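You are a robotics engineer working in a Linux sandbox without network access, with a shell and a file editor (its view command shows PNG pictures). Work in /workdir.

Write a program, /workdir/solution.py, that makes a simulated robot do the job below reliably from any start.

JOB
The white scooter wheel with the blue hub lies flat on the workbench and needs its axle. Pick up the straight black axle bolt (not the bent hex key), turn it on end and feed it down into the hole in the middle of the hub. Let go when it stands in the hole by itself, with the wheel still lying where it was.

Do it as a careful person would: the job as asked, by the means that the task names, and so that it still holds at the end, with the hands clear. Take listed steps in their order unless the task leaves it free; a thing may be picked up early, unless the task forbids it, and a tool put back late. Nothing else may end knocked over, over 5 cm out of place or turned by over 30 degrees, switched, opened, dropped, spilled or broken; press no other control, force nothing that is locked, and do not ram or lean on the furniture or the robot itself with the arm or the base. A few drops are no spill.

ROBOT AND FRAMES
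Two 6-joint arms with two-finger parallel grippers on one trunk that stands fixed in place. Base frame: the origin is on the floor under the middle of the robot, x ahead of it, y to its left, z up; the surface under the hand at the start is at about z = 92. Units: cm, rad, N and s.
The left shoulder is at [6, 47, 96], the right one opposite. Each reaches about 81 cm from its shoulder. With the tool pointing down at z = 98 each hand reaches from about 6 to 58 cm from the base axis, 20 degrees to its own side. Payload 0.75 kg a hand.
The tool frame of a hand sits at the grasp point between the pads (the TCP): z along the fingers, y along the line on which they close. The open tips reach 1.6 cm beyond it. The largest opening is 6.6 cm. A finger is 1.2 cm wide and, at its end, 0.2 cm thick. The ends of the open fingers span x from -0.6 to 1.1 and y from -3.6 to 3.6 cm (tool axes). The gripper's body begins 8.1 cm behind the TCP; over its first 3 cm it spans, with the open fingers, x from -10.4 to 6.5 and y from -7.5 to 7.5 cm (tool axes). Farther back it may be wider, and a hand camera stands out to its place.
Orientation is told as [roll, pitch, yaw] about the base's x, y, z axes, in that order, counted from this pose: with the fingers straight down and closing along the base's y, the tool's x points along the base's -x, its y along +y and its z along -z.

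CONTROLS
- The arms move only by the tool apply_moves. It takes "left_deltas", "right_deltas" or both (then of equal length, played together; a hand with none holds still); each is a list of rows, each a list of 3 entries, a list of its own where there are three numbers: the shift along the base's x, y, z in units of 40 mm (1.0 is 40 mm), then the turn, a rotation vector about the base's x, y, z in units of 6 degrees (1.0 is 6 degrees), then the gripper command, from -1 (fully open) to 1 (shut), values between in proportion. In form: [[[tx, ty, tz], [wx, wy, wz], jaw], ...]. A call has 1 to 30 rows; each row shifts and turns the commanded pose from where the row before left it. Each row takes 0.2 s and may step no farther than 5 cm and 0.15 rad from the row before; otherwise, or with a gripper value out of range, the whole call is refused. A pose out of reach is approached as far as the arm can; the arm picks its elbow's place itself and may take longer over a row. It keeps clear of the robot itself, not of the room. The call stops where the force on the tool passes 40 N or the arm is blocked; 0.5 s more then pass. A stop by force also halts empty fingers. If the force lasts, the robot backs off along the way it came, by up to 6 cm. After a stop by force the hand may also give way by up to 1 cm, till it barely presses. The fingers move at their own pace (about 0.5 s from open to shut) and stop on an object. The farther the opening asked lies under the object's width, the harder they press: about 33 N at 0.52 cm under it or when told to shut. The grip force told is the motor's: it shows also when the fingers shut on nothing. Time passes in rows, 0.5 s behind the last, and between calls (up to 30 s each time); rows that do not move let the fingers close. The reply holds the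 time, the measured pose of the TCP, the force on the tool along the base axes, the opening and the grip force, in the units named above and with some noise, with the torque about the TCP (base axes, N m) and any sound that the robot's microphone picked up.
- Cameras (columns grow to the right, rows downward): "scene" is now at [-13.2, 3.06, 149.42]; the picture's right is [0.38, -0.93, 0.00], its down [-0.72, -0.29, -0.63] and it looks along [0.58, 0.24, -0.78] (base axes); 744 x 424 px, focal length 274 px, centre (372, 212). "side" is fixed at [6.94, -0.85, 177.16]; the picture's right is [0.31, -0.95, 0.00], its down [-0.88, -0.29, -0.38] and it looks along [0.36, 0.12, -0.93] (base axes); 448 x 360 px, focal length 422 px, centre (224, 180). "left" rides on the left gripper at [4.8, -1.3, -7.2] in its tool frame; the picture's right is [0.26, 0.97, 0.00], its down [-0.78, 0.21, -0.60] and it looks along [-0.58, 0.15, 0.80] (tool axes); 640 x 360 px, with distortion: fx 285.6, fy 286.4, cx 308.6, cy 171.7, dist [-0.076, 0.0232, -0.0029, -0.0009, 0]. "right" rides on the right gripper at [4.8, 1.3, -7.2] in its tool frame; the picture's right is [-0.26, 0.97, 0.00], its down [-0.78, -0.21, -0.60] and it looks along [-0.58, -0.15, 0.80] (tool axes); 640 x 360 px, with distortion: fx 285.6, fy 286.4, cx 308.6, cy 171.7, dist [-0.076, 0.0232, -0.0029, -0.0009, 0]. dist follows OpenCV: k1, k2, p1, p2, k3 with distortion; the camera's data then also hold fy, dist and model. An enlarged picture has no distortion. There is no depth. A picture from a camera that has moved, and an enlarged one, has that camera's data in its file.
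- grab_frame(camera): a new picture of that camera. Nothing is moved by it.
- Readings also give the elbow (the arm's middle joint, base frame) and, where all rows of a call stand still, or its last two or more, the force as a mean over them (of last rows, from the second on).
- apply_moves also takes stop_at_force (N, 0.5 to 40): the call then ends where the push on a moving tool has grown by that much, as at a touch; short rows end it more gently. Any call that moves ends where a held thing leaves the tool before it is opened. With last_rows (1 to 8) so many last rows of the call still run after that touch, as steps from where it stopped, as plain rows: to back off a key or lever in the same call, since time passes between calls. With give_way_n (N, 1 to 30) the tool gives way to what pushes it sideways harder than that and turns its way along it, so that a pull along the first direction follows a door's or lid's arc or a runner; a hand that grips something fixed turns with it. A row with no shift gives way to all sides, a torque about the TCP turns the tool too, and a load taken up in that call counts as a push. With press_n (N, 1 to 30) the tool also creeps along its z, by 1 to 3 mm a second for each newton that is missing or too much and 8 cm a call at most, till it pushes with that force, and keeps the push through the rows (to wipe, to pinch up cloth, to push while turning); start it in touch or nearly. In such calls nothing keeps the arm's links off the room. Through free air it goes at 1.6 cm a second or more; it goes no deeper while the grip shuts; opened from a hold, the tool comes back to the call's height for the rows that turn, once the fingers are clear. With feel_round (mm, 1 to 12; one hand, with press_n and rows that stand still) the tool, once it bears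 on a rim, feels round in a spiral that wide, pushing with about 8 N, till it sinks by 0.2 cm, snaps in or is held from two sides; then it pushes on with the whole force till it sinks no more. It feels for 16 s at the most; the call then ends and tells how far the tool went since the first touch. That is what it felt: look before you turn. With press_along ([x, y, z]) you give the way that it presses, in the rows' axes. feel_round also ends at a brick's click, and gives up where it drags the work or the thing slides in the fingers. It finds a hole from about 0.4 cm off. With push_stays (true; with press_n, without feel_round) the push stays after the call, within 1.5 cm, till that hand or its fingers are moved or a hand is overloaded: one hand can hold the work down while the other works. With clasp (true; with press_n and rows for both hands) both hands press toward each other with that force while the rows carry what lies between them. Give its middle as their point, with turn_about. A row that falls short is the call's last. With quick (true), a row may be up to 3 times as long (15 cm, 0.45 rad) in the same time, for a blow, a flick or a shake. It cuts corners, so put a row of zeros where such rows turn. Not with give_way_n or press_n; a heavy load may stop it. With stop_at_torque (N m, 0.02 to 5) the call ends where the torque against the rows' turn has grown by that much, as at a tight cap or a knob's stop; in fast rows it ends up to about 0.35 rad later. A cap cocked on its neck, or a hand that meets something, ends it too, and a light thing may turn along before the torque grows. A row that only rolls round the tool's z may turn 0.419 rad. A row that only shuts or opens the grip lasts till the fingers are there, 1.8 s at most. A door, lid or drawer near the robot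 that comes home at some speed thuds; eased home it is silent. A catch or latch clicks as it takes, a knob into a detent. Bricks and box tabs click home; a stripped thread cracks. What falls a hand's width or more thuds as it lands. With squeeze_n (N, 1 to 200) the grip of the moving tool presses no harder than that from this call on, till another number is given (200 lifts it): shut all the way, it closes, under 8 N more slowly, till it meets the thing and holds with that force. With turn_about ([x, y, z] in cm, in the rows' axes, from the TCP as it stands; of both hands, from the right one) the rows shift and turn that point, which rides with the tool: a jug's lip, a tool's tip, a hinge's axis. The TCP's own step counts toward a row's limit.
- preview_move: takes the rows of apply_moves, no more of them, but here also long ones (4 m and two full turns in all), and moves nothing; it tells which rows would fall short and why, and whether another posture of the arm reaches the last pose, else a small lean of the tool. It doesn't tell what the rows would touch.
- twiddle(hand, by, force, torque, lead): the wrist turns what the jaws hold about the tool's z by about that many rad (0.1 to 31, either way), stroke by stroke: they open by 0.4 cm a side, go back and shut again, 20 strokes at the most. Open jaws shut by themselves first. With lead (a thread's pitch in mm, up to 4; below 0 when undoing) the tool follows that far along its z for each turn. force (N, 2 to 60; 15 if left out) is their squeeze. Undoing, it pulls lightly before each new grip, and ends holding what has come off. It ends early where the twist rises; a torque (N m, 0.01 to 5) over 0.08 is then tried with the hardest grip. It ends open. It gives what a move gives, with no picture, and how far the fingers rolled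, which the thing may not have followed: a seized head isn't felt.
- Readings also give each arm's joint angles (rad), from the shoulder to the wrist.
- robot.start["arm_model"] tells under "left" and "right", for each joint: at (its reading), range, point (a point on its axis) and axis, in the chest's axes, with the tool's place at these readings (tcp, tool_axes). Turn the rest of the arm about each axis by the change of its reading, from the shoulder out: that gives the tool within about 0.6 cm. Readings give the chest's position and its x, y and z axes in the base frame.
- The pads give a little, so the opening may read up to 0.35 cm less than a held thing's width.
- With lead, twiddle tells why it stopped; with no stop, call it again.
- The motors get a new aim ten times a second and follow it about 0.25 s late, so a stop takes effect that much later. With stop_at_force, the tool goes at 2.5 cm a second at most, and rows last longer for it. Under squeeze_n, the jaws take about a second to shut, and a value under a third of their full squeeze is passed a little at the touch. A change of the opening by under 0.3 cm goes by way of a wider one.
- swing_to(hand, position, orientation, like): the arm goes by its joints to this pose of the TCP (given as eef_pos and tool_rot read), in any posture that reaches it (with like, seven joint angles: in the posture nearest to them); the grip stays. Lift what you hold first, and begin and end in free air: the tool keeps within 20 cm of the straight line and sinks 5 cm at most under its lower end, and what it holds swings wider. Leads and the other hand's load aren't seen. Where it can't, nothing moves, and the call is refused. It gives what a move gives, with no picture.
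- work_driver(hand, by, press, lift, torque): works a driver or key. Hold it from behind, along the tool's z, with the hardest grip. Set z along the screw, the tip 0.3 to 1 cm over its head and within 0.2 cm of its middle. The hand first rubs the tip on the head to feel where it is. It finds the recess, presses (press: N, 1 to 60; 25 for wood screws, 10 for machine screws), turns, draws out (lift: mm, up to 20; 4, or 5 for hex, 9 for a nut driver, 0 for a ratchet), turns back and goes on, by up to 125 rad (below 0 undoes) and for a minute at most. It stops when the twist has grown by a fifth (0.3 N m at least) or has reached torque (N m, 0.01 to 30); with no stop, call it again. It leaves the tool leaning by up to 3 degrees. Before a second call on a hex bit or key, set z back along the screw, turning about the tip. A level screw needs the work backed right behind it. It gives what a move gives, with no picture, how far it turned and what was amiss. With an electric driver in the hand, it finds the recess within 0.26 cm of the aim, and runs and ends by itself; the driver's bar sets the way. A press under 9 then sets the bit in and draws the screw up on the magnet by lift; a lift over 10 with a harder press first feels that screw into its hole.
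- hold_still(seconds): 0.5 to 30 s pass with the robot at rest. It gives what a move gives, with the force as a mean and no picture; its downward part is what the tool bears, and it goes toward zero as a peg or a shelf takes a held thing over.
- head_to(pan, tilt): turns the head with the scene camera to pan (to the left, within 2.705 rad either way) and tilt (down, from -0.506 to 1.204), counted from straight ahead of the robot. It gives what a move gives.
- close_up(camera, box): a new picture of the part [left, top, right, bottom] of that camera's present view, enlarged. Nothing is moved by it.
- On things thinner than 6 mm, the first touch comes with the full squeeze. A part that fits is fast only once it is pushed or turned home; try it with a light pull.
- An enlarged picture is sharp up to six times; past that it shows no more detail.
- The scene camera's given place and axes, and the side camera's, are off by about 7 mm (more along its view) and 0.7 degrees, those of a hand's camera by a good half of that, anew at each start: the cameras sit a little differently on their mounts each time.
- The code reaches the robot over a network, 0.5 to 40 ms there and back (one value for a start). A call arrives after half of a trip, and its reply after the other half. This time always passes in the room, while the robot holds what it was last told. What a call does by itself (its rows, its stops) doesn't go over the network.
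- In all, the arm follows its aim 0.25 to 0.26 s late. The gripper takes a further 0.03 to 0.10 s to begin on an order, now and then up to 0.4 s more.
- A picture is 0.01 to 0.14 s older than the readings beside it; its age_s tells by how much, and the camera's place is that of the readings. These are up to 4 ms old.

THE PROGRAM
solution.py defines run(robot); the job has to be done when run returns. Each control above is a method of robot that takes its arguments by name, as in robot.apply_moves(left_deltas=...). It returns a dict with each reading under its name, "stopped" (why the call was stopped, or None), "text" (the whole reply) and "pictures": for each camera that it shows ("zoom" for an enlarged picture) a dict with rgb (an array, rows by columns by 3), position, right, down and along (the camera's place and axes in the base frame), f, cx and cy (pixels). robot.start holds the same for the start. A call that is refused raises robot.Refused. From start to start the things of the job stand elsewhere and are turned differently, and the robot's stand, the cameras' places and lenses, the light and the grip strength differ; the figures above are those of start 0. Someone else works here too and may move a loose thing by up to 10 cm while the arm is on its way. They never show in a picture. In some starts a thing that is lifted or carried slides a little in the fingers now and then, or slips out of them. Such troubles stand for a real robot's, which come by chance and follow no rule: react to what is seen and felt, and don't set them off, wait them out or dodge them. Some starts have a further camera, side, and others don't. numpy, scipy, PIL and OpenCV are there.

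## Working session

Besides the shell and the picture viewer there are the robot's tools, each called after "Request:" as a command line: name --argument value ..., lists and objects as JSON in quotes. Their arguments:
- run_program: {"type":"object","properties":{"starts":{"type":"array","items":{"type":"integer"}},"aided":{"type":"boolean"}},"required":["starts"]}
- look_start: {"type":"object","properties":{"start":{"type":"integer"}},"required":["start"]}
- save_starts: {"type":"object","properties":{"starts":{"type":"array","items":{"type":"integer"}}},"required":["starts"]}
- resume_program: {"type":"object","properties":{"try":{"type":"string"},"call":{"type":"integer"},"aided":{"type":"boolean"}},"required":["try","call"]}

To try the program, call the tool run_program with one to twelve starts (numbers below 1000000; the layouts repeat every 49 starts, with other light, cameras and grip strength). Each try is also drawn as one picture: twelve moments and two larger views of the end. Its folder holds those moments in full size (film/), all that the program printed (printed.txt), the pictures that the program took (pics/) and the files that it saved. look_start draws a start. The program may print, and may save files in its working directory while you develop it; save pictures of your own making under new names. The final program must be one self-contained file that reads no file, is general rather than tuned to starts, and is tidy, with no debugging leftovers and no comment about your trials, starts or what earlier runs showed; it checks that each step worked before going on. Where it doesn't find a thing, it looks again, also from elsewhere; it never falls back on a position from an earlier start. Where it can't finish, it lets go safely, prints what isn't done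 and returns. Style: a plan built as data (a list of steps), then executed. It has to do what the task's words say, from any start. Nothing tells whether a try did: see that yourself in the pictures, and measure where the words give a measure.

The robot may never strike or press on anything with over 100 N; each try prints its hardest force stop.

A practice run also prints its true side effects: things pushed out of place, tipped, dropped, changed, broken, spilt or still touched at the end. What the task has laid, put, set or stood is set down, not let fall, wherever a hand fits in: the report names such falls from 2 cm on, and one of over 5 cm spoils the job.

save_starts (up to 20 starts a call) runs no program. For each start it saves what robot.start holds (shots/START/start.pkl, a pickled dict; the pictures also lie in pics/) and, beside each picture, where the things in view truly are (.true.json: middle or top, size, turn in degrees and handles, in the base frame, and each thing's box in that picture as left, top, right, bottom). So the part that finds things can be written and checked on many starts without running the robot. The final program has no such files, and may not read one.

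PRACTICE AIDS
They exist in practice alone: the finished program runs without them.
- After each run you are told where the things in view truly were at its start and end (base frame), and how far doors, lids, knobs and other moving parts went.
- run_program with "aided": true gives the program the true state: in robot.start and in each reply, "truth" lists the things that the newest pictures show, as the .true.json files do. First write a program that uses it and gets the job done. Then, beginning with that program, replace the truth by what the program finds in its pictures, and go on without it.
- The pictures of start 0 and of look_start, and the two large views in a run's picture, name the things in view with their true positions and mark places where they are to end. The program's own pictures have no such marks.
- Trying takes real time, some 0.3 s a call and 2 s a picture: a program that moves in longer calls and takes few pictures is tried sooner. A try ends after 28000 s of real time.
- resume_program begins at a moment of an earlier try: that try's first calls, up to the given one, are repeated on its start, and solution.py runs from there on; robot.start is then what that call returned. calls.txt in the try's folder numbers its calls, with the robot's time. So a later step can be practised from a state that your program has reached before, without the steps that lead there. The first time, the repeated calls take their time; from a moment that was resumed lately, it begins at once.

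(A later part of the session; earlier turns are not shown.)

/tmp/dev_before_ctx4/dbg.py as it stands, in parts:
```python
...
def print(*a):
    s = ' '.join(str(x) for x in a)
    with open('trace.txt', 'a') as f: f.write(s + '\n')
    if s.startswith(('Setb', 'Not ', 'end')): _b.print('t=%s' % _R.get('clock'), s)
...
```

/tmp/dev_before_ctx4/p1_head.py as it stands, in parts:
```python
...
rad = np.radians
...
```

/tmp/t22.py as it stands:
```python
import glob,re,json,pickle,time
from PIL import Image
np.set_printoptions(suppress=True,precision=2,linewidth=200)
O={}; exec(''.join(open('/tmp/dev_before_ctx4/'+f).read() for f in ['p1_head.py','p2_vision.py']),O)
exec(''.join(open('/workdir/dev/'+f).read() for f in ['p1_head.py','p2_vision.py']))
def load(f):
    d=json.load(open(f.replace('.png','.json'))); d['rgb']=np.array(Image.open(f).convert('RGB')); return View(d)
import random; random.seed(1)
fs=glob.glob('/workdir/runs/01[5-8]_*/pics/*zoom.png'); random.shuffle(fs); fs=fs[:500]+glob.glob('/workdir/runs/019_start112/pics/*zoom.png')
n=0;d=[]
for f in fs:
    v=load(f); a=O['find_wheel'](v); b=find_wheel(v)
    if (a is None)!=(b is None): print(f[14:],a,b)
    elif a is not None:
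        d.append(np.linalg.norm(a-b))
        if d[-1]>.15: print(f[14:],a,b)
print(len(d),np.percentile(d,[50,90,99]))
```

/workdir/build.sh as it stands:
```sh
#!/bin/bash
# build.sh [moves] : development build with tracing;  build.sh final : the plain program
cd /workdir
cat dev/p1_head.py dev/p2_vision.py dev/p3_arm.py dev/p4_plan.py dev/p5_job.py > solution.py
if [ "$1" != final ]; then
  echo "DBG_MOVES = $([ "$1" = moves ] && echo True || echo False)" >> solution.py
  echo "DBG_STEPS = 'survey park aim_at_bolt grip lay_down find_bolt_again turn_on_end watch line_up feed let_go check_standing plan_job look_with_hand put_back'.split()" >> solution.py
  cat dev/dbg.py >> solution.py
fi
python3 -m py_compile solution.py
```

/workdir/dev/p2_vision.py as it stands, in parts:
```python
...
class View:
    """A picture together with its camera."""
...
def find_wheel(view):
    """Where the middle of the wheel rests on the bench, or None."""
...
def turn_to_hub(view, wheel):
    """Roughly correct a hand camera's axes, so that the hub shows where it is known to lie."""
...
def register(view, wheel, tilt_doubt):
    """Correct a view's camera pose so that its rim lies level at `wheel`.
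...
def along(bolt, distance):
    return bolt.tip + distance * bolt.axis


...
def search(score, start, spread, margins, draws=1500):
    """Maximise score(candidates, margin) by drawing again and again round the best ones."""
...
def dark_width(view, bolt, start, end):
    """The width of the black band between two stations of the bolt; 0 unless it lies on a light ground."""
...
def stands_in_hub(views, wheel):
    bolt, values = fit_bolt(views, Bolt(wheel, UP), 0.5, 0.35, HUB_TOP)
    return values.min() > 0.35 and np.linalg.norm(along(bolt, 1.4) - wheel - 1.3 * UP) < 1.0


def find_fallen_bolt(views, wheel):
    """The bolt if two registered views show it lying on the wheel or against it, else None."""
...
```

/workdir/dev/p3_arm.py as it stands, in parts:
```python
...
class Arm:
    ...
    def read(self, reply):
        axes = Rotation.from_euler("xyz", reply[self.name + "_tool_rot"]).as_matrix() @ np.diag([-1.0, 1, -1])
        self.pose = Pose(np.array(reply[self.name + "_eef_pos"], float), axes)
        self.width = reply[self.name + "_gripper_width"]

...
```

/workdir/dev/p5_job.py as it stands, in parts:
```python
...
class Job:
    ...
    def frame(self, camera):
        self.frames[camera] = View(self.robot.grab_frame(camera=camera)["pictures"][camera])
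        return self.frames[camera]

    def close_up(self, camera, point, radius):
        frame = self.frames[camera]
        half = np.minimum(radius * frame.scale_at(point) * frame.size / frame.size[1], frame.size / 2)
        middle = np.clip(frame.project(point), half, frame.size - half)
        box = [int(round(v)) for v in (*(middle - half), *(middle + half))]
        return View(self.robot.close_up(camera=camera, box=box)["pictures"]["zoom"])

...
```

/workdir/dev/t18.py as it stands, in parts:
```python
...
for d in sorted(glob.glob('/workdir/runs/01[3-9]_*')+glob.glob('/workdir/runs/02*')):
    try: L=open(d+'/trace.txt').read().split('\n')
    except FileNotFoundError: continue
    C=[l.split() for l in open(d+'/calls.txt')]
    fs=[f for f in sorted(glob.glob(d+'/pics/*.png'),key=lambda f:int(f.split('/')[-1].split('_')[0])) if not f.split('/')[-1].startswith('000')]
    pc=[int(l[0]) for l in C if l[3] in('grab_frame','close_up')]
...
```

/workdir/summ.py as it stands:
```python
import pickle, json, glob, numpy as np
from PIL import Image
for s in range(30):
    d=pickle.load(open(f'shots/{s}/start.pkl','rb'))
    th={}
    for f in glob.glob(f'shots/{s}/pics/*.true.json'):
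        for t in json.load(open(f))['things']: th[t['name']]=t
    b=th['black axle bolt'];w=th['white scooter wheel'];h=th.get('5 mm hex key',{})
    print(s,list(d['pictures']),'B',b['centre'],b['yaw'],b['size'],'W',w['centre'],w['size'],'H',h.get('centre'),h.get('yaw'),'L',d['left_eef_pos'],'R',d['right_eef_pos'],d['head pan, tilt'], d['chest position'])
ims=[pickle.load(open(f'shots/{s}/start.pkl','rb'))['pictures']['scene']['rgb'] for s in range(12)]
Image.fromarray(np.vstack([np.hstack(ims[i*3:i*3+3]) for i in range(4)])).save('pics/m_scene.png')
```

```bash
cd /workdir && sed -i 's/^import glob,re,json,pickle,time/import glob,re,json,pickle,time,numpy as np/' /tmp/t22.py && python3 /tmp/t22.py
cat > /tmp/t23.py <<'E'
import json,numpy as np,glob,sys,time
from PIL import Image
np.set_printoptions(suppress=True,precision=2)
O={}; exec(''.join(open('/tmp/dev_before_ctx4/'+f).read() for f in ['p1_head.py','p2_vision.py']),O)
exec(''.join(open('/workdir/dev/'+f).read() for f in ['p1_head.py','p2_vision.py']))
def load(f):
    d=json.load(open(f.replace('.png','.json'))); d['rgb']=np.array(Image.open(f).convert('RGB')); return View(d)
import re
# every two-view look in the stress runs: fits, old and new widths
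for d in sorted(glob.glob('runs/019_*')):
    L=open(d+'/trace.txt').read().split('\n')
    C=[l.split() for l in open(d+'/calls.txt')]
    fs=[f for f in sorted(glob.glob(d+'/pics/*.png'),key=lambda f:int(f.split('/')[-1].split('_')[0])) if not f.split('/')[-1].startswith('000')]
    pc=[int(l[0]) for l in C if l[3] in('grab_frame','close_up')]; P=dict(zip(pc,fs)); seen=0
    for l in L:
        m=re.search(r'(\d+) find_fallen_bolt  -> (.*) \| true (.*)',l)
        if not m or seen>=2: continue
        seen+=1; k=int(m[1]); h,v=load(P[k-1]),load(P[k]); wheel=find_wheel(h); register(h,wheel,rad(.7)); turn_to_hub(v,wheel); register(v,wheel,rad(6))
        b=find_fallen_bolt((h,v),wheel)
        print(d[-3:],k,'old',m[2][:28],'| new',None if b is None else (along(b,3.4),[(round(float(dark_width(x,b,.8,4.8)),2),round(float(dark_width(x,b,6.2,6.6)),2)) for x in(h,v)]),'stands',stands_in_hub((h,v),wheel),'| true',m[3][:36],flush=True)
E
python3 /tmp/t23.py
```

```text
016_start75/pics/007_zoom.png None [55.88  3.   92.  ]
016_start99/pics/126_zoom.png [49.41 15.19 92.  ] [49.39 15.42 92.  ]
015_start70/pics/069_zoom.png [49.49  7.34 92.  ] [49.43  7.53 92.  ]
018_start114/pics/007_zoom.png None [48.81  7.21 92.  ]
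016_start99/pics/006_zoom.png None [48.85 17.44 92.  ]
019_start112/pics/142_zoom.png [51.41 -2.02 92.  ] [51.22 -2.03 92.  ]
019_start112/pics/101_zoom.png [53.51 -2.18 92.  ] [51.66 -2.44 92.  ]
019_start112/pics/147_zoom.png [53.46 -2.29 92.  ] [51.66 -2.44 92.  ]
019_start112/pics/169_zoom.png [53.14 -1.76 92.  ] [51.64 -2.44 92.  ]
019_start112/pics/125_zoom.png [53.13 -1.77 92.  ] [51.68 -2.44 92.  ]
019_start112/pics/185_zoom.png [51.35 -2.01 92.  ] [51.19 -2.03 92.  ]
383 [0.   0.04 0.48]
106 183 old None | new None stands True | true (([49.8, 12.0, 95.4], -141.0, 88), [
106 189 old None | new None stands True | true (([49.8, 12.0, 95.4], -141.0, 88), [
111 96 old None | new None stands False | true (([49.1, 10.3, 92.5], 160.0, 30), [5
111 103 old None | new (array([48.83,  9.01, 92.14]), [(1.0, 1.2), (1.32, 1.22)]) stands False | true (([49.1, 10.3, 92.5], 160.0, 30), [5
112 178 old B(mid [51.94 -2.46 94.68] ti | new (array([51.99, -2.43, 94.68]), [(0.76, 1.28), (0.9, 1.24)]) stands False | true (([50.2, -3.0, 94.8], -79.0, 30), [5
114 112 old None | new None stands True | true (([49.9, 7.1, 95.4], 161.0, 88), [50
114 118 old None | new None stands True | true (([49.9, 7.1, 95.4], 161.0, 88), [50
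117 50 old B(mid [52.75 -1.2  94.72] ti | new (array([52.77, -1.22, 94.72]), [(0.76, 1.46), (0.7, 1.34)]) stands False | true (([53.3, -0.9, 94.8], -67.0, 25), [5
117 91 old B(mid [52.75 -1.23 94.72] ti | new (array([52.78, -1.23, 94.73]), [(0.78, 1.46), (0.72, 1.16)]) stands False | true (([53.3, -0.9, 94.8], -67.0, 25), [5
118 53 old B(mid [49.72  6.18 94.57] ti | new (array([49.72,  6.16, 94.57]), [(0.86, 1.2), (0.68, 1.14)]) stands False | true (([50.0, 4.8, 94.7], -151.0, 33), [5
118 178 old B(mid [53.93 -0.87 93.33] ti | new None stands True | true (([50.0, 6.6, 95.4], 49.0, 88), [50.
119 53 old None | new None stands False | true (([49.1, 5.2, 95.4], -113.0, 88), [5
119 59 old None | new None stands False | true (([49.1, 5.2, 95.4], -113.0, 88), [5
120 207 old None | new None stands False | true (([47.0, 5.4, 94.9], -103.0, 48), [5
120 214 old None | new None stands False | true (([47.0, 5.4, 94.9], -103.0, 48), [5
121 225 old None | new None stands True | true (([50.0, 22.0, 95.4], 147.0, 88), [5
121 231 old None | new None stands True | true (([50.0, 22.0, 95.4], 147.0, 88), [5
```

```bash
cd /workdir && timeout 500 python3 dev/t9.py 5 40 | tail -8; ./build.sh moves; tail -5 solution.py; cat dev/summ.py
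```

```text
Counter({'Done': 40, 'flat': 3, 'skew': 2, 'setb': 0}) [0. 0. 0. 0. 0. 0. 0. 0.]
carries 89
bulge to front [-1.05 -0.85 -0.51  0.    0.    1.6   3.76]
edge distance [ 1.16  2.8   5.73  7.77 10.67 19.   20.51]
joint step [0.04 0.06 0.12 0.16 0.31 0.37 0.43]
tcp step [0.22 0.61 1.24 1.48 1.79 2.31 2.5 ]
bulge back [-1.97 -1.72 -0.51  0.    0.    0.    0.  ]
Arm.go = _g
_run = run
def run(robot):
    _run(_Spy(robot))
    print('end', _R.get('n'), _R.get('clock'), _tb())
import sys,re,json,glob,numpy as np
for d in sorted(sys.argv[1:],key=lambda s:(s.split('_')[0],int(s.split('start')[1].strip('/')))):
    L=open(d+'/trace.txt').read().split('\n')
    out=[]; cur=None; ws=[]
    for l in L:
        m=re.match(r'\[(\w+) t=(\S+)\] (\w+) ?(.*)',l)
        if m:
            n=m[3]
            if n=='grip': out.append('grip:'+m[4].replace('left ','L').replace('right ','R'))
            elif n in('line_up','feed','put_back','lay_down','let_go','check_standing','stand_up','lift_out'): out.append(n[:4])
        elif 'fit_bolt' in l:
            m=re.search(r'-> B\(mid .* tip \[(.*?)\] az \S+ lean (\S+)\) \[(.*?)\]',l)
            s=[float(x) for x in m[3].split()]; z=float(m[1].split()[2])
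            out.append('(z%.1f l%.0f s%.2f)'%(z-92,float(m[2]),min(s)))
        elif l.startswith(('SETB','Setb','Not')): out.append('!!'+l[9:45])
        elif '!!' in l: out.append(l.strip()[:90])
        m=re.search(r'\. \d+ \w+ \d+ P\(\[.*?\] \[(.*?)\]\).* w (0\.\d+|1\.[0-4]\d*) ',l)
        if m: ws.append(float(m[2])); pitch=m[1].split()[1:]
    print(d.split('/')[1], ' '.join(out), 'w',min(ws or [0]),max(ws or [0]),'pitch/roll',pitch if ws else '')
```

Request:
run_program --starts '[122,123,125,126,127,147,148,149,150,151,152,153]' --aided true

```text
start 122: the program ran to its end; ended at 123 s after 96 calls; force stops 0; side effects: none; picture: runs/020_start122/film.png
truly, at the start (base frame, cm): black axle bolt middle [44.8, -3.5, 92.6], turned 6.0 degrees; white scooter wheel middle [55.0, 2.0, 93.2], turned -90.0 degrees; 5 mm hex key middle [62.0, -8.0, 92.2], turned -80.0 degrees; red wheel bearing middle [61.5, 25.3, 92.3], turned -90.0 degrees; red wheel bearing middle [61.5, 28.9, 92.3], turned -90.0 degrees; sanding block middle [65.0, -23.0, 93.5], turned -5.0 degrees
truly, at the end (base frame, cm): black axle bolt middle [54.9, 1.9, 95.4], turned -114.0 degrees; white scooter wheel middle [55.0, 2.0, 93.2], turned -90.0 degrees; parts scale tare button middle [60.4, 40.5, 93.9], slid to -0.0 (shut 0.0, open 0.2); sponge middle [61.0, -37.0, 93.6]; red wheel bearing middle [61.5, 32.5, 92.3], turned -90.0 degrees; red wheel bearing middle [61.5, 28.9, 92.3], turned -90.0 degrees
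truly, parts that move: parts scale tare button slides from 0 (shut) to 2 (open) mm: -0 at the start, -0 to -0 on the way, -0 at the end; roller drum turns from 0 (shut) to 360 (open) degrees: -0.2 at the start, -0.2 to -0.2 on the way, -0.2 at the end
t=34.7 Setback: the bolt is not between the fingers.
t=122.5 end 96 122.5 (([54.9, 1.9, 95.4], -114.0, 88), [55.0, 2.0, 93.2])

start 123: the program ran to its end; ended at 151 s after 124 calls; force stops 0; side effects: none; picture: runs/020_start123/film.png
truly, at the start (base frame, cm): black axle bolt middle [40.6, -3.4, 92.6], turned -108.0 degrees; white scooter wheel middle [50.0, 22.0, 93.2], turned -90.0 degrees; sponge middle [56.0, -17.0, 93.6]; 5 mm hex key middle [57.0, 12.0, 92.2], turned -80.0 degrees; sanding block middle [60.0, -3.0, 93.5], turned -5.0 degrees
truly, at the end (base frame, cm): black axle bolt middle [49.8, 22.0, 95.4], turned 145.0 degrees; white scooter wheel middle [50.0, 22.0, 93.2], turned -90.0 degrees; red wheel bearing middle [56.5, 45.3, 92.3], turned -90.0 degrees; red wheel bearing middle [56.5, 48.9, 92.3], turned -90.0 degrees; red wheel bearing middle [56.5, 52.5, 92.3], turned -90.0 degrees; heat gun switch middle [62.6, -40.2, 97.2], slid to -0.0 (shut 0.0, open 1.4); parts scale tare button middle [55.4, 60.5, 93.9], slid to -0.0 (shut 0.0, open 0.2); sponge middle [56.0, -17.0, 93.6]
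truly, parts that move: heat gun switch slides from 0 (shut) to 14 (open) mm: -0 at the start, -0 to -0 on the way, -0 at the end; roller drum turns from 0 (shut) to 360 (open) degrees: -0.2 at the start, -0.2 to -0.2 on the way, -0.2 at the end; parts scale tare button slides from 0 (shut) to 2 (open) mm: -0 at the start, -0 to -0 on the way, -0 at the end
t=16.6 Setback: the bolt is not where it was.
t=150.9 end 124 150.9 (([49.8, 22.0, 95.4], 145.0, 88), [50.0, 22.0, 93.2])

start 125: the program ran to its end; ended at 186 s after 139 calls; force stops 0; side effects: none; picture: runs/020_start125/film.png
truly, at the start (base frame, cm): black axle bolt middle [43.5, -8.6, 92.6], turned 15.0 degrees; white scooter wheel middle [55.0, 12.0, 93.2], turned -90.0 degrees; 5 mm hex key middle [62.0, 2.0, 92.2], turned -80.0 degrees
truly, at the end (base frame, cm): black axle bolt middle [55.0, 12.0, 95.4], turned 133.0 degrees; white scooter wheel middle [55.0, 12.0, 93.2], turned -90.0 degrees; parts scale tare button middle [60.4, 50.5, 93.9], slid to -0.0 (shut 0.0, open 0.2); red wheel bearing middle [61.5, 38.9, 92.3], turned -90.0 degrees; red wheel bearing middle [61.5, 42.5, 92.3], turned -90.0 degrees; red wheel bearing middle [61.5, 35.3, 92.3], turned -90.0 degrees; sponge middle [61.0, -27.0, 93.6]
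truly, parts that move: parts scale tare button slides from 0 (shut) to 2 (open) mm: -0 at the start, -0 to -0 on the way, -0 at the end; roller drum turns from 0 (shut) to 360 (open) degrees: -0.2 at the start, -0.2 to -0.2 on the way, -0.2 at the end
t=63.5 Setback: the bolt is not where it was.
t=101.9 Setback: the bolt is not between the fingers.
t=186.5 end 139 186.5 (([55.0, 12.0, 95.4], 133.0, 88), [55.0, 12.0, 93.2])

start 126: the program ran to its end; ended at 135 s after 109 calls; force stops 0; side effects: none; picture: runs/020_start126/film.png
truly, at the start (base frame, cm): black axle bolt middle [47.2, -21.7, 92.6], turned 159.0 degrees; white scooter wheel middle [50.0, -3.0, 93.2], turned -90.0 degrees; ultrasonic bath power button middle [53.7, 55.5, 94.6], slid to -0.0 (shut 0.0, open 0.2); ultrasonic bath timer knob middle [53.1, 61.6, 95.2], turned to 0.0 degrees (shut 0.0, open 270.0); 5 mm hex key middle [57.0, -13.0, 92.2], turned -80.0 degrees; parts scale tare button middle [55.4, 35.5, 93.9], slid to -0.0 (shut 0.0, open 0.2); sanding block middle [60.0, -28.0, 93.5], turned -5.0 degrees; bath lid middle [62.7, 65.0, 111.6], turned -90.0 degrees; sponge middle [56.0, -42.0, 93.6]; ultrasonic bath middle [62.7, 65.0, 101.0], turned -90.0 degrees; red wheel bearing middle [56.5, 27.5, 92.3], turned -90.0 degrees; parts scale middle [64.0, 41.0, 92.9], turned -90.0 degrees; red wheel bearing middle [56.5, 23.9, 92.3], turned -90.0 degrees; red wheel bearing middle [56.5, 20.3, 92.3], turned -90.0 degrees
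truly, at the end (base frame, cm): black axle bolt middle [50.1, -3.1, 95.4], turned -126.0 degrees; white scooter wheel middle [50.0, -3.0, 93.2], turned -90.0 degrees; parts scale tare button middle [55.4, 35.5, 93.9], slid to -0.0 (shut 0.0, open 0.2); sponge middle [56.0, -42.0, 93.6]; red wheel bearing middle [56.5, 27.5, 92.3], turned -90.0 degrees; red wheel bearing middle [56.5, 23.9, 92.3], turned -90.0 degrees; sanding block middle [60.0, -28.0, 93.5], turned -5.0 degrees; red wheel bearing middle [56.5, 20.3, 92.3], turned -90.0 degrees; bath lid middle [62.7, 65.0, 111.6], turned -90.0 degrees
truly, parts that move: ultrasonic bath power button slides from 0 (shut) to 2 (open) mm: -0 at the start, -0 to -0 on the way, -0 at the end; ultrasonic bath timer knob turns from 0 (shut) to 270 (open) degrees: 0 at the start, 0 to 0 on the way, 0 at the end; parts scale tare button slides from 0 (shut) to 2 (open) mm: -0 at the start, -0 to -0 on the way, -0 at the end; roller drum turns from 0 (shut) to 360 (open) degrees: -0.2 at the start, -0.2 to -0.2 on the way, -0.2 at the end
t=12.5 Setback: the bolt is not where it was.
t=135.2 end 109 135.2 (([50.1, -3.1, 95.4], -126.0, 88), [50.0, -3.0, 93.2])

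start 127: the program ran to its end; ended at 178 s after 143 calls; force stops 0; side effects: none; picture: runs/020_start127/film.png
truly, at the start (base frame, cm): black axle bolt middle [39.1, 6.5, 92.6], turned 115.0 degrees; white scooter wheel middle [50.0, 22.0, 93.2], turned -90.0 degrees; 5 mm hex key middle [57.0, 12.0, 92.2], turned -80.0 degrees; heat gun switch middle [62.6, -40.2, 97.2], slid to -0.0 (shut 0.0, open 1.4); heat gun cord middle [64.6, -57.2, 93.0]; heat gun middle [63.8, -33.5, 95.1], turned -90.0 degrees; red wheel bearing middle [56.5, 45.3, 92.3], turned -90.0 degrees
truly, at the end (base frame, cm): black axle bolt middle [50.0, 21.9, 95.4], turned 54.0 degrees; white scooter wheel middle [50.0, 22.0, 93.2], turned -90.0 degrees; red wheel bearing middle [56.5, 45.3, 92.3], turned -90.0 degrees; red wheel bearing middle [56.5, 48.9, 92.3], turned -90.0 degrees; red wheel bearing middle [56.5, 52.5, 92.3], turned -90.0 degrees; heat gun switch middle [62.6, -40.2, 97.2], slid to -0.0 (shut 0.0, open 1.4); parts scale tare button middle [55.4, 60.5, 93.9], slid to -0.0 (shut 0.0, open 0.2); sponge middle [56.0, -17.0, 93.6]
truly, parts that move: heat gun switch slides from 0 (shut) to 14 (open) mm: -0 at the start, -0 to -0 on the way, -0 at the end; parts scale tare button slides from 0 (shut) to 2 (open) mm: -0 at the start, -0 to -0 on the way, -0 at the end; roller drum turns from 0 (shut) to 360 (open) degrees: -0.2 at the start, -0.2 to -0.2 on the way, -0.2 at the end
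t=16.6 Setback: the bolt is not where it was.
t=98.7 Setback: the bolt is not between the fingers.
t=178.1 end 143 178.1 (([50.0, 21.9, 95.4], 54.0, 88), [50.0, 22.0, 93.2])

start 147: the program ran to its end; ended at 155 s after 126 calls; force stops 0; side effects: none; picture: runs/020_start147/film.png
truly, at the start (base frame, cm): black axle bolt middle [34.3, 3.4, 92.6], turned -160.0 degrees; white scooter wheel middle [50.0, 7.0, 93.2], turned -90.0 degrees; 5 mm hex key middle [57.0, -3.0, 92.2], turned -80.0 degrees; sanding block middle [60.0, -18.0, 93.5], turned -5.0 degrees; red wheel bearing middle [56.5, 30.3, 92.3], turned -90.0 degrees; red wheel bearing middle [56.5, 33.9, 92.3], turned -90.0 degrees; sponge middle [56.0, -32.0, 93.6]; red wheel bearing middle [56.5, 37.5, 92.3], turned -90.0 degrees
truly, at the end (base frame, cm): black axle bolt middle [50.0, 7.1, 95.4], turned 130.0 degrees; white scooter wheel middle [50.0, 7.0, 93.2], turned -90.0 degrees; parts scale tare button middle [55.4, 45.5, 93.9], slid to -0.0 (shut 0.0, open 0.2); sponge middle [56.0, -32.0, 93.6]; red wheel bearing middle [56.5, 37.5, 92.3], turned -90.0 degrees; red wheel bearing middle [56.5, 33.9, 92.3], turned -90.0 degrees; red wheel bearing middle [56.5, 30.3, 92.3], turned -90.0 degrees; ultrasonic bath power button middle [53.7, 65.5, 94.6], slid to -0.0 (shut 0.0, open 0.2); heat gun switch middle [62.6, -55.2, 97.2], slid to -0.0 (shut 0.0, open 1.4)
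truly, parts that move: heat gun switch slides from 0 (shut) to 14 (open) mm: -0 at the start, -0 to -0 on the way, -0 at the end; parts scale tare button slides from 0 (shut) to 2 (open) mm: -0 at the start, -0 to -0 on the way, -0 at the end; roller drum turns from 0 (shut) to 360 (open) degrees: -0.2 at the start, -0.2 to -0.2 on the way, -0.2 at the end; ultrasonic bath power button slides from 0 (shut) to 2 (open) mm: -0 at the start, -0 to -0 on the way, -0 at the end
t=33.8 Setback: the bolt is not between the fingers.
t=154.6 end 126 154.6 (([50.0, 7.1, 95.4], 130.0, 88), [50.0, 7.0, 93.2])

start 148: the program ran to its end; ended at 87 s after 76 calls; force stops 0; side effects: none; picture: runs/020_start148/film.png
truly, at the start (base frame, cm): black axle bolt middle [39.0, 13.2, 92.6], turned -180.0 degrees; white scooter wheel middle [50.0, 17.0, 93.2], turned -90.0 degrees; red wheel bearing middle [56.5, 40.3, 92.3], turned -90.0 degrees; red wheel bearing middle [56.5, 43.9, 92.3], turned -90.0 degrees; red wheel bearing middle [56.5, 47.5, 92.3], turned -90.0 degrees; parts scale tare button middle [55.4, 55.5, 93.9], slid to -0.0 (shut 0.0, open 0.2); heat gun switch middle [62.6, -45.2, 97.2], slid to -0.0 (shut 0.0, open 1.4); 5 mm hex key middle [57.0, 7.0, 92.2], turned -80.0 degrees; sponge middle [56.0, -22.0, 93.6]; heat gun middle [63.8, -38.5, 95.1], turned -90.0 degrees; parts scale middle [64.0, 61.0, 92.9], turned -90.0 degrees; rubber tape roller middle [76.7, 19.7, 93.5], turned -90.0 degrees; heat gun cord middle [64.6, -62.2, 93.0]
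truly, at the end (base frame, cm): black axle bolt middle [49.8, 17.0, 95.4], turned 147.0 degrees; white scooter wheel middle [50.0, 17.0, 93.2], turned -90.0 degrees; red wheel bearing middle [56.5, 40.3, 92.3], turned -90.0 degrees; red wheel bearing middle [56.5, 43.9, 92.3], turned -90.0 degrees; red wheel bearing middle [56.5, 47.5, 92.3], turned -90.0 degrees; parts scale tare button middle [55.4, 55.5, 93.9], slid to -0.0 (shut 0.0, open 0.2); sponge middle [56.0, -22.0, 93.6]; heat gun switch middle [62.6, -45.2, 97.2], slid to -0.0 (shut 0.0, open 1.4)
truly, parts that move: parts scale tare button slides from 0 (shut) to 2 (open) mm: -0 at the start, -0 to -0 on the way, -0 at the end; heat gun switch slides from 0 (shut) to 14 (open) mm: -0 at the start, -0 to -0 on the way, -0 at the end; roller drum turns from 0 (shut) to 360 (open) degrees: -0.2 at the start, -0.2 to -0.2 on the way, -0.2 at the end
t=11.5 Setback: the bolt is not where it was.
t=87.2 end 76 87.2 (([49.8, 17.0, 95.4], 147.0, 88), [50.0, 17.0, 93.2])

start 149: the program ran to its end; ended at 105 s after 77 calls; force stops 0; side effects: none; picture: runs/020_start149/film.png
truly, at the start (base frame, cm): black axle bolt middle [44.5, -1.9, 92.6], turned -52.0 degrees; white scooter wheel middle [55.0, 2.0, 93.2], turned -90.0 degrees; 5 mm hex key middle [62.0, -8.0, 92.2], turned -80.0 degrees; red wheel bearing middle [61.5, 25.3, 92.3], turned -90.0 degrees; sanding block middle [65.0, -23.0, 93.5], turned -5.0 degrees; red wheel bearing middle [61.5, 28.9, 92.3], turned -90.0 degrees
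truly, at the end (base frame, cm): black axle bolt middle [55.0, 2.1, 95.4], turned 67.0 degrees; white scooter wheel middle [55.0, 2.0, 93.2], turned -90.0 degrees; parts scale tare button middle [60.4, 40.5, 93.9], slid to -0.0 (shut 0.0, open 0.2); sponge middle [61.0, -37.0, 93.6]; red wheel bearing middle [61.5, 32.5, 92.3], turned -90.0 degrees; ultrasonic bath power button middle [58.7, 60.5, 94.6], slid to -0.0 (shut 0.0, open 0.2); red wheel bearing middle [61.5, 28.9, 92.3], turned -90.0 degrees
truly, parts that move: parts scale tare button slides from 0 (shut) to 2 (open) mm: -0 at the start, -0 to -0 on the way, -0 at the end; ultrasonic bath power button slides from 0 (shut) to 2 (open) mm: -0 at the start, -0 to -0 on the way, -0 at the end; roller drum turns from 0 (shut) to 360 (open) degrees: -0.2 at the start, -0.2 to -0.2 on the way, -0.2 at the end
t=24.0 Setback: the bolt is not where it was.
t=104.5 end 77 104.5 (([55.0, 2.1, 95.4], 67.0, 88), [55.0, 2.0, 93.2])

start 150: the program ran to its end; ended at 113 s after 96 calls; force stops 0; side effects: none; picture: runs/020_start150/film.png
truly, at the start (base frame, cm): black axle bolt middle [49.8, -3.8, 92.6], turned 52.0 degrees; white scooter wheel middle [55.0, 22.0, 93.2], turned -90.0 degrees; sponge middle [61.0, -17.0, 93.6]; 5 mm hex key middle [62.0, 12.0, 92.2], turned -80.0 degrees; sanding block middle [65.0, -3.0, 93.5], turned -5.0 degrees
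truly, at the end (base frame, cm): black axle bolt middle [54.6, 21.9, 95.4], turned 82.0 degrees; white scooter wheel middle [55.0, 22.0, 93.2], turned -90.0 degrees; red wheel bearing middle [61.5, 45.3, 92.3], turned -90.0 degrees; red wheel bearing middle [61.5, 48.9, 92.3], turned -90.0 degrees; red wheel bearing middle [61.5, 52.5, 92.3], turned -90.0 degrees
truly, parts that move: heat gun switch slides from 0 (shut) to 14 (open) mm: -0 at the start, -0 to -0 on the way, -0 at the end; roller drum turns from 0 (shut) to 360 (open) degrees: -0.2 at the start, -0.2 to -0.2 on the way, -0.2 at the end
t=112.9 end 96 112.9 (([54.6, 21.9, 95.4], 82.0, 88), [55.0, 22.0, 93.2])

start 151: the program ran to its end; ended at 154 s after 122 calls; force stops 0; side effects: none; picture: runs/020_start151/film.png
truly, at the start (base frame, cm): black axle bolt middle [51.8, -10.4, 92.6], turned -41.0 degrees; white scooter wheel middle [55.0, 2.0, 93.2], turned -90.0 degrees; 5 mm hex key middle [62.0, -8.0, 92.2], turned -80.0 degrees; red wheel bearing middle [61.5, 25.3, 92.3], turned -90.0 degrees; red wheel bearing middle [61.5, 28.9, 92.3], turned -90.0 degrees
truly, at the end (base frame, cm): black axle bolt middle [55.3, 2.1, 95.4], turned 76.0 degrees; white scooter wheel middle [55.0, 2.0, 93.2], turned -90.0 degrees; parts scale tare button middle [60.4, 40.5, 93.9], slid to -0.0 (shut 0.0, open 0.2); sponge middle [61.0, -37.0, 93.6]; red wheel bearing middle [61.5, 32.5, 92.3], turned -90.0 degrees; red wheel bearing middle [61.5, 28.9, 92.3], turned -90.0 degrees; ultrasonic bath power button middle [58.7, 60.5, 94.6], slid to -0.0 (shut 0.0, open 0.2)
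truly, parts that move: parts scale tare button slides from 0 (shut) to 2 (open) mm: -0 at the start, -0 to -0 on the way, -0 at the end; roller drum turns from 0 (shut) to 360 (open) degrees: -0.2 at the start, -0.2 to -0.2 on the way, -0.2 at the end; ultrasonic bath power button slides from 0 (shut) to 2 (open) mm: -0 at the start, -0 to -0 on the way, -0 at the end
t=22.1 Setback: the bolt is not where it was.
t=153.7 end 122 153.7 (([55.3, 2.1, 95.4], 76.0, 88), [55.0, 2.0, 93.2])

start 152: the program ran to its end; ended at 92 s after 75 calls; force stops 0; side effects: none; picture: runs/020_start152/film.png
truly, at the start (base frame, cm): black axle bolt middle [42.6, -4.4, 92.6], turned 33.0 degrees; white scooter wheel middle [50.0, 12.0, 93.2], turned -90.0 degrees; sponge middle [56.0, -27.0, 93.6]; 5 mm hex key middle [57.0, 2.0, 92.2], turned -80.0 degrees; sanding block middle [60.0, -13.0, 93.5], turned -5.0 degrees; red wheel bearing middle [56.5, 35.3, 92.3], turned -90.0 degrees
truly, at the end (base frame, cm): black axle bolt middle [49.7, 11.9, 95.4], turned -106.0 degrees; white scooter wheel middle [50.0, 12.0, 93.2], turned -90.0 degrees; red wheel bearing middle [56.5, 38.9, 92.3], turned -90.0 degrees; red wheel bearing middle [56.5, 42.5, 92.3], turned -90.0 degrees; red wheel bearing middle [56.5, 35.3, 92.3], turned -90.0 degrees; sponge middle [56.0, -27.0, 93.6]; heat gun switch middle [62.6, -50.2, 97.2], slid to -0.0 (shut 0.0, open 1.4)
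truly, parts that move: parts scale tare button slides from 0 (shut) to 2 (open) mm: -0 at the start, -0 to -0 on the way, -0 at the end; heat gun switch slides from 0 (shut) to 14 (open) mm: -0 at the start, -0 to -0 on the way, -0 at the end; roller drum turns from 0 (shut) to 360 (open) degrees: -0.2 at the start, -0.2 to -0.2 on the way, -0.2 at the end
t=91.7 end 75 91.7 (([49.7, 11.9, 95.4], -106.0, 88), [50.0, 12.0, 93.2])

start 153: the program ran to its end; ended at 71 s after 60 calls; force stops 0; side effects: none; picture: runs/020_start153/film.png
truly, at the start (base frame, cm): black axle bolt middle [40.6, -26.1, 92.6], turned -59.0 degrees; white scooter wheel middle [50.0, -3.0, 93.2], turned -90.0 degrees; ultrasonic bath power button middle [53.7, 55.5, 94.6], slid to -0.0 (shut 0.0, open 0.2); ultrasonic bath timer knob middle [53.1, 61.6, 95.2], turned to 0.0 degrees (shut 0.0, open 270.0); parts scale tare button middle [55.4, 35.5, 93.9], slid to -0.0 (shut 0.0, open 0.2); bath lid middle [62.7, 65.0, 111.6], turned -90.0 degrees; 5 mm hex key middle [57.0, -13.0, 92.2], turned -80.0 degrees; ultrasonic bath middle [62.7, 65.0, 101.0], turned -90.0 degrees; red wheel bearing middle [56.5, 27.5, 92.3], turned -90.0 degrees; sanding block middle [60.0, -28.0, 93.5], turned -5.0 degrees; parts scale middle [64.0, 41.0, 92.9], turned -90.0 degrees; sponge middle [56.0, -42.0, 93.6]; red wheel bearing middle [56.5, 23.9, 92.3], turned -90.0 degrees
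truly, at the end (base frame, cm): black axle bolt middle [49.8, -3.2, 95.4], turned -125.0 degrees; white scooter wheel middle [50.0, -3.0, 93.2], turned -90.0 degrees; parts scale tare button middle [55.4, 35.5, 93.9], slid to -0.0 (shut 0.0, open 0.2); sponge middle [56.0, -42.0, 93.6]; red wheel bearing middle [56.5, 27.5, 92.3], turned -90.0 degrees; red wheel bearing middle [56.5, 23.9, 92.3], turned -90.0 degrees; sanding block middle [60.0, -28.0, 93.5], turned -5.0 degrees; red wheel bearing middle [56.5, 20.3, 92.3], turned -90.0 degrees; bath lid middle [62.7, 65.0, 111.6], turned -90.0 degrees
truly, parts that move: ultrasonic bath power button slides from 0 (shut) to 2 (open) mm: -0 at the start, -0 to -0 on the way, -0 at the end; ultrasonic bath timer knob turns from 0 (shut) to 270 (open) degrees: 0 at the start, 0 to 0 on the way, 0 at the end; parts scale tare button slides from 0 (shut) to 2 (open) mm: -0 at the start, -0 to -0 on the way, -0 at the end; roller drum turns from 0 (shut) to 360 (open) degrees: -0.2 at the start, -0.2 to -0.2 on the way, -0.2 at the end
t=70.5 end 60 70.5 (([49.8, -3.2, 95.4], -125.0, 88), [50.0, -3.0, 93.2])
```

```bash
cd /workdir && python3 dev/summ.py runs/020_* | cut -c1-420; for s in 122 125 127 147; do echo == $s; grep -B7 "not between" runs/020_start$s/trace.txt | cut -c1-200; done
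```

```text
020_start122 grip:RG(0,116,0,0) !!the bolt is not between the fingers. grip:RG(0,116,0,0) line (z5.3 l2 s0.72) (z3.0 l0 s0.65) feed (z-0.0 l1 s0.44) let_ chec (z-0.1 l0 s0.68) w 0.04 0.69 pitch/roll ['29.4', '1.1']
020_start123 !!the bolt is not where it was. grip:RG(0,42,0,0) lay_ grip:LG(0,116,0,0) line (z6.2 l6 s0.48) (z3.2 l2 s0.62) (z3.3 l3 s0.61) (z3.4 l0 s0.61) feed (z-0.1 l1 s0.43) let_ chec (z-0.0 l1 s0.70) w 0.62 0.66 pitch/roll ['28.5', '-6.9']
020_start125 grip:RG(180,55,0,0) lay_ !!the bolt is not where it was. grip:LG(0,116,0,0) !!the bolt is not between the fingers. grip:LG(0,116,0,0) line (z6.6 l0 s0.56) (z3.0 l2 s0.51) (z3.2 l0 s0.56) feed (z-0.1 l1 s0.36) let_ chec (z-0.1 l0 s0.68) w 0.0 0.69 pitch/roll ['28.4', '1.4']
020_start126 !!the bolt is not where it was. grip:RG(180,103,0,0) lay_ grip:RG(0,116,0,0) line (z6.5 l8 s0.54) (z3.2 l3 s0.67) (z3.1 l0 s0.66) feed (z0.1 l2 s0.42) let_ chec (z-0.0 l0 s0.68) w 0.63 0.63 pitch/roll ['32.', '-3.4']
020_start127 !!the bolt is not where it was. grip:RG(180,77,0,0) lay_ grip:LG(0,116,0,0) !!the bolt is not between the fingers. grip:LG(0,116,0,0) line (z5.0 l2 s0.58) (z3.1 l1 s0.58) feed (z0.2 l4 s0.44) let_ chec (z-0.0 l0 s0.68) w 0.02 0.65 pitch/roll ['28.8', '2.4']
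020_start147 grip:LG(0,116,0,0) !!the bolt is not between the fingers. grip:RG(0,90,0,0) lay_ grip:LG(0,116,0,0) line (z6.2 l1 s0.61) (z3.2 l0 s0.64) feed (z0.2 l2 s0.51) let_ chec (z-0.0 l0 s0.69) w 0.01 0.65 pitch/roll ['27.2', '0.2']
020_start148 !!the bolt is not where it was. grip:LG(0,116,0,0) line (z5.4 l8 s0.59) (z3.1 l1 s0.57) (z3.4 l0 s0.56) feed (z-0.1 l1 s0.41) let_ chec (z-0.0 l0 s0.70) w 0.64 0.65 pitch/roll ['22.', '-6.9']
020_start149 !!the bolt is not where it was. grip:LG(0,116,0,0) line (z6.7 l1 s0.54) (z2.6 l1 s0.57) feed (z-0.1 l1 s0.38) let_ chec (z-0.1 l1 s0.69) w 0.64 0.67 pitch/roll ['28.3', '1.6']
020_start150 grip:RG(180,55,0,0) lay_ grip:LG(0,116,0,0) line (z4.3 l2 s0.67) (z3.1 l0 s0.66) feed (z-0.1 l3 s0.48) let_ chec (z-0.1 l0 s0.70) w 0.59 0.67 pitch/roll ['28.1', '-3.2']
020_start151 !!the bolt is not where it was. grip:LG(180,42,0,0) lay_ grip:LG(0,116,0,0) line (z6.0 l4 s0.53) (z3.2 l2 s0.57) feed (z0.0 l2 s0.40) let_ chec (z-0.1 l0 s0.64) w 0.65 0.69 pitch/roll ['25.6', '4.1']
020_start152 grip:RG(0,116,0,0) line (z4.3 l8 s0.61) (z3.2 l2 s0.58) (z3.4 l3 s0.60) (z3.1 l0 s0.58) feed (z-0.1 l2 s0.42) let_ chec (z-0.1 l0 s0.67) w 0.58 0.58 pitch/roll ['21.7', '1.5']
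020_start153 grip:RG(0,116,0,0) line (z5.5 l3 s0.70) (z3.1 l1 s0.66) feed (z-0.0 l1 s0.44) let_ chec (z-0.1 l0 s0.68) w 0.64 0.64 pitch/roll ['27.6', '-2.9']
== 122
      . 21 right 1 P([42.17 -4.8  93.5 ] [-172.2  116.1    0. ]) aim- [ 0.23  0.1  -0.5 ] w 2.81 F [1.5, 3.3, 5.5] 
      . 22 right 1 P([42.18 -4.83 93.34] [-172.3  116.1    0.1]) aim- [ 0.16  0.15 -0.54] w 2.81 F [1.8, 3.0, 7.2] 
      . 23 right 1 P([42.2  -4.79 93.33] [-172.3  116.2   -0. ]) aim- [-0.    0.19 -0.76] w 2.75 F [4.0, 6.1, 12.3] 
      . 24 right 1 P([42.2  -4.8  93.32] [-172.4  116.4   -0.3]) aim- [-0.09  0.21 -0.95] w 2.74 F [5.9, 9.7, 15.5] 
      . 25 right 1 P([42.2  -4.82 93.32] [-172.1  116.4   -0.1]) aim- [-0.28  0.04 -1.28] w 2.79 F [9.4, 13.1, 14.3] 
      . 26 right 1 P([42.2  -4.84 93.33] [-172.1  116.4   -0.1]) aim- [ 0.14  0.16 -0.53] w 2.79 F [-3.5, -5.9, 5.2] 
      . 27 right 3 P([42.1  -4.69 93.32] [-172.   116.3   -0.1]) aim- [ 0.24  0.01 -0.52] w 0.04 F [-6.4, -8.6, 1.7] ([37.5, -7.9, 92.5], 7.0, 30)
Setback: the bolt is not between the fingers.
== 125
      . 68 left 1 P([35.24 10.36 93.49] [176.2 116.3   0.1]) aim- [-0.06 -0.35 -0.84] w 2.8 F [2.0, -2.0, 10.2] 
      . 69 left 1 P([35.24 10.34 93.49] [176.1 116.4   0.1]) aim- [-0.1  -0.33 -1.08] w 2.85 F [-1.6, 2.7, 11.3] 
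      . 70 left 1 P([35.24 10.34 93.48] [176.  116.4   0. ]) aim- [-0.16 -0.28 -1.35] w 2.86 F [-0.2, -3.5, 15.9] 
      . 71 left 1 P([35.23 10.35 93.48] [175.9 116.4  -0.2]) aim- [ 0.03 -0.29 -0.58] w 2.84 F [-1.2, 5.8, 5.0] 
      . 72 left 3 P([35.23 10.37 93.46] [175.9 116.4  -0.1]) aim- [ 0.03 -0.31 -0.56] w 0.69 F [2.2, -3.3, 8.1] ([36.7, 9.9, 92.5], -4.0, 29)
      . 73 left 3 P([35.34 10.23 98.92] [176.4 116.6   0. ]) aim- [ 0.13 -0.26  1.66] w 0.0 F [-0.5, -1.0, -8.1] ([36.5, 10.6, 92.5], 6.0, 30)
     go left P([35.23 10.37 99.  ] [175.9 116.4  -0.1]) miss [ 0.11 -0.14 -0.08] [-0.1 -0.2  0.5] calls 1 w 0.0
Setback: the bolt is not between the fingers.
== 127
      . 72 left 1 P([30.28  0.37 93.71] [177.3 115.9   0. ]) aim- [ 0.44 -0.24 -0.39] w 2.8 F [-4.7, 7.9, 4.5] 
      . 73 left 1 P([30.32  0.24 93.7 ] [177.1 116.1   0.3]) aim- [ 0.46 -0.16 -0.58] w 2.78 F [-1.6, -1.4, 8.7] 
      . 74 left 1 P([30.33  0.23 93.69] [177.2 116.1   0.3]) aim- [ 0.48 -0.07 -0.77] w 2.77 F [-4.0, 4.6, 8.6] 
      . 75 left 1 P([30.32  0.28 93.71] [177.2 116.1   0.2]) aim- [ 0.25 -0.11 -0.23] w 2.81 F [-2.9, 10.5, 1.2] 
      . 76 left 3 P([30.3   0.26 93.69] [177.3 116.    0.2]) aim- [ 0.27 -0.09 -0.21] w 0.65 F [-2.0, 1.9, 4.5] ([32.8, 0.4, 92.5], -1.0, 31)
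      . 77 left 3 P([30.32  0.25 98.64] [177.6 115.6  -0.2]) aim- [ 0.24 -0.12  2.44] w 0.02 F [0.5, -0.1, -7.8] ([32.7, -1.1, 92.5], 7.0, 90)
     go left P([30.3   0.26 99.  ] [177.3 116.    0.2]) miss [ 0.02 -0.01 -0.36] [0.4 0.4 0.3] calls 1 w 0.02
Setback: the bolt is not between the fingers.
== 147
      . 22 left 1 P([35.98  3.08 93.69] [ 18.3 116.    0. ]) aim- [ 0.17 -0.17  1.84] w 2.83 F [17.2, -18.9, -0.4] 
      . 23 left 1 P([35.92  3.25 93.92] [ 18.6 116.1   0.6]) aim- [ 0.29 -0.32  1.61] w 2.83 F [-9.4, 8.8, -8.8] 
      . 24 left 1 P([36.1   2.98 93.95] [ 19.1 115.9  -0.4]) aim- [ 0.19 -0.32  1.61] w 2.83 F [21.1, -22.1, 3.9] 
      . 25 left 1 P([35.92  3.2  93.93] [ 18.8 116.4   0.4]) aim- [ 0.11 -0.2   1.68] w 2.83 F [10.8, -13.4, -1.6] 
      . 26 left 1 P([35.98  3.41 93.93] [ 18.7 116.1   0.7]) aim- [ 0.14 -0.36  1.61] w 2.83 F [0.8, -1.6, -5.1] 
      . 27 left 1 P([35.94  3.33 94.09] [ 18.7 116.3   0.5]) aim- [ 0.27 -0.4   1.44] w 2.83 F [-4.9, 4.7, -6.0] 
      . 28 left 3 P([36.02  3.32 94.05] [ 18.9 116.    0.5]) aim- [ 0.19 -0.39  1.48] w 0.01 F [5.3, -6.1, -1.1] ([34.3, -3.3, 92.5], -159.0, 30)
Setback: the bolt is not between the fingers.
```

```bash
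cd /workdir && for s in 123 125 126 127 148 149 151; do echo == $s; grep -B14 "not where it was" runs/020_start$s/trace.txt | grep "fit_lying\|aim_at" | cut -c1-190; done
```

```text
== 123
    5 fit_lying_bolt  -> B(mid [40.3  -3.43 92.55] tip [39.22 -6.66 92.43] az -108.4 lean 88.0) 0.74 | true (([40.6, -3.4, 92.6], -108.0, 1), [50.0, 22.0, 93.2])
    5 fit_lying_bolt  -> B(mid [20.75 14.61 92.55] tip [20.8  11.21 92.43] az -89.2 lean 88.0) 0.57 | true (([40.6, -3.4, 92.6], -108.0, 1), [50.0, 22.0, 93.2])
    6 fit_lying_bolt  -> B(mid [40.28 -3.4  92.55] tip [39.23 -6.63 92.43] az -108.1 lean 88.0) 0.81 | true (([40.6, -3.4, 92.6], -108.0, 1), [50.0, 22.0, 93.2])
[6 t=7.2] aim_at_bolt left G(0,116,0,0)
    9 fit_lying_bolt  -> B(mid [46.1   2.87 92.08] tip [45.14 -0.39 91.96] az -106.4 lean 88.0) 0.76 | true (([47.0, 2.0, 92.5], -110.0, 30), [50.0, 22.0, 93.2])
== 125
    41 fit_lying_bolt  -> B(mid [60.3  53.82 92.55] tip [60.53 57.21 92.43] az 86.2 lean 88.0) 0.42 | true (([38.5, 2.8, 92.5], 1.0, 30), [55.0, 12.0, 93.2])
    41 fit_lying_bolt  -> B(mid [39.42  3.2  92.55] tip [42.82  3.29 92.43] az 1.5 lean 88.0) 0.67 | true (([38.5, 2.8, 92.5], 1.0, 30), [55.0, 12.0, 93.2])
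    42 fit_lying_bolt  -> B(mid [39.42  3.2  92.55] tip [42.81  3.3  92.43] az 1.6 lean 88.0) 0.70 | true (([38.5, 2.8, 92.5], 1.0, 30), [55.0, 12.0, 93.2])
[42 t=51.6] aim_at_bolt left G(0,116,0,0)
    46 fit_lying_bolt  -> B(mid [40.99  3.22 92.27] tip [44.27  2.33 92.15] az -15.1 lean 88.0) 0.04 | true (([36.7, 9.8, 92.5], -4.0, 30), [55.0, 12.0, 93.2])
== 126
    5 fit_lying_bolt  -> B(mid [ 46.82 -21.22  92.55] tip [ 43.66 -19.99  92.43] az 158.8 lean 88.0) 0.66 | true (([47.2, -21.7, 92.6], 159.0, 1), [50.0, -3.0, 93.2])
    6 fit_lying_bolt  -> B(mid [ 46.88 -21.22  92.55] tip [ 43.72 -19.97  92.43] az 158.5 lean 88.0) 0.66 | true (([47.2, -21.7, 92.6], 159.0, 1), [50.0, -3.0, 93.2])
[6 t=5.1] aim_at_bolt right G(0,116,0,0)
    9 fit_lying_bolt  -> B(mid [ 46.49 -20.41  92.48] tip [ 43.23 -19.47  92.36] az 163.9 lean 88.0) 0.05 | true (([48.2, -13.5, 92.5], 166.0, 30), [50.0, -3.0, 93.2])
== 127
    5 fit_lying_bolt  -> B(mid [37.85  6.77 92.55] tip [36.39  9.84 92.43] az 115.5 lean 88.0) 0.59 | true (([39.1, 6.5, 92.6], 115.0, 1), [50.0, 22.0, 93.2])
    5 fit_lying_bolt  -> B(mid [20.41 14.68 92.55] tip [20.46 11.29 92.43] az -89.2 lean 88.0) 0.56 | true (([39.1, 6.5, 92.6], 115.0, 1), [50.0, 22.0, 93.2])
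    6 fit_lying_bolt  -> B(mid [37.68  6.71 92.55] tip [36.24  9.79 92.43] az 115.1 lean 88.0) 0.66 | true (([39.1, 6.5, 92.6], 115.0, 1), [50.0, 22.0, 93.2])
[6 t=5.1] aim_at_bolt left G(0,77,0,0)
    9 fit_lying_bolt  -> B(mid [38.72  5.78 93.18] tip [37.33  8.88 93.07] az 114.3 lean 88.0) 0.69 | true (([39.1, 6.5, 92.6], 115.0, 1), [50.0, 22.0, 93.2])
    11 fit_lying_bolt  -> B(mid [35.44  0.88 93.58] tip [34.4   4.11 93.46] az 107.7 lean 88.0) 0.39 | true (([36.0, 1.1, 92.5], 111.0, 30), [50.0, 22.0, 93.2])
== 148
    5 fit_lying_bolt  -> B(mid [39.65 13.73 92.55] tip [36.26 13.68 92.43] az -179.1 lean 88.0) 0.67 | true (([39.0, 13.2, 92.6], -180.0, 1), [50.0, 17.0, 93.2])
    6 fit_lying_bolt  -> B(mid [39.68 13.7  92.55] tip [36.29 13.64 92.43] az -178.9 lean 88.0) 0.71 | true (([39.0, 13.2, 92.6], -180.0, 1), [50.0, 17.0, 93.2])
[6 t=4.2] aim_at_bolt left G(0,116,0,0)
    9 fit_lying_bolt  -> B(mid [46.67 19.55 92.6 ] tip [50.07 19.77 92.48] az 3.6 lean 88.0) 0.15 | true (([39.4, 19.6, 92.5], -133.0, 30), [50.0, 17.0, 93.2])
== 149
[6 t=7.1] aim_at_bolt left G(180,55,0,0)
    9 fit_lying_bolt  -> B(mid [44.45 -2.38 92.65] tip [46.55 -5.05 92.53] az -51.9 lean 88.0) 0.61 | true (([44.5, -1.9, 92.6], -52.0, 1), [55.0, 2.0, 93.2])
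    11 fit_lying_bolt  -> B(mid [41.11 -3.87 91.64] tip [43.31 -6.46 91.52] az -49.6 lean 88.0) 0.49 | true (([39.7, -2.5, 92.5], -50.0, 30), [55.0, 2.0, 93.2])
    13 fit_lying_bolt  -> B(mid [38.35 -3.53 92.15] tip [40.57 -6.1  92.03] az -49.2 lean 88.0) 0.57 | true (([38.2, -2.6, 92.5], -50.0, 30), [55.0, 2.0, 93.2])
    15 fit_lying_bolt  -> B(mid [37.92 -3.05 92.57] tip [40.14 -5.63 92.45] az -49.3 lean 88.0) 0.61 | true (([38.2, -2.6, 92.5], -50.0, 30), [55.0, 2.0, 93.2])
== 151
    6 fit_lying_bolt  -> B(mid [ 52.26 -10.19  92.55] tip [ 54.82 -12.43  92.43] az -41.3 lean 88.0) 0.53 | true (([51.8, -10.4, 92.6], -41.0, 1), [55.0, 2.0, 93.2])
[6 t=7.5] aim_at_bolt right G(180,55,0,20)
    8 fit_lying_bolt  -> B(mid [ 51.88 -10.33  92.25] tip [ 54.47 -12.52  92.13] az -40.2 lean 88.0) 0.45 | true (([51.8, -10.4, 92.6], -41.0, 1), [55.0, 2.0, 93.2])
    10 fit_lying_bolt  -> B(mid [50.22 -9.43 92.32] tip [ 52.82 -11.62  92.2 ] az -39.9 lean 88.0) 0.47 | true (([49.7, -9.1, 92.5], -41.0, 30), [55.0, 2.0, 93.2])
    12 fit_lying_bolt  -> B(mid [45.43 -6.17 93.49] tip [48.15 -8.2  93.37] az -36.7 lean 88.0) 0.51 | true (([47.1, -6.9, 92.5], -41.0, 30), [55.0, 2.0, 93.2])
```

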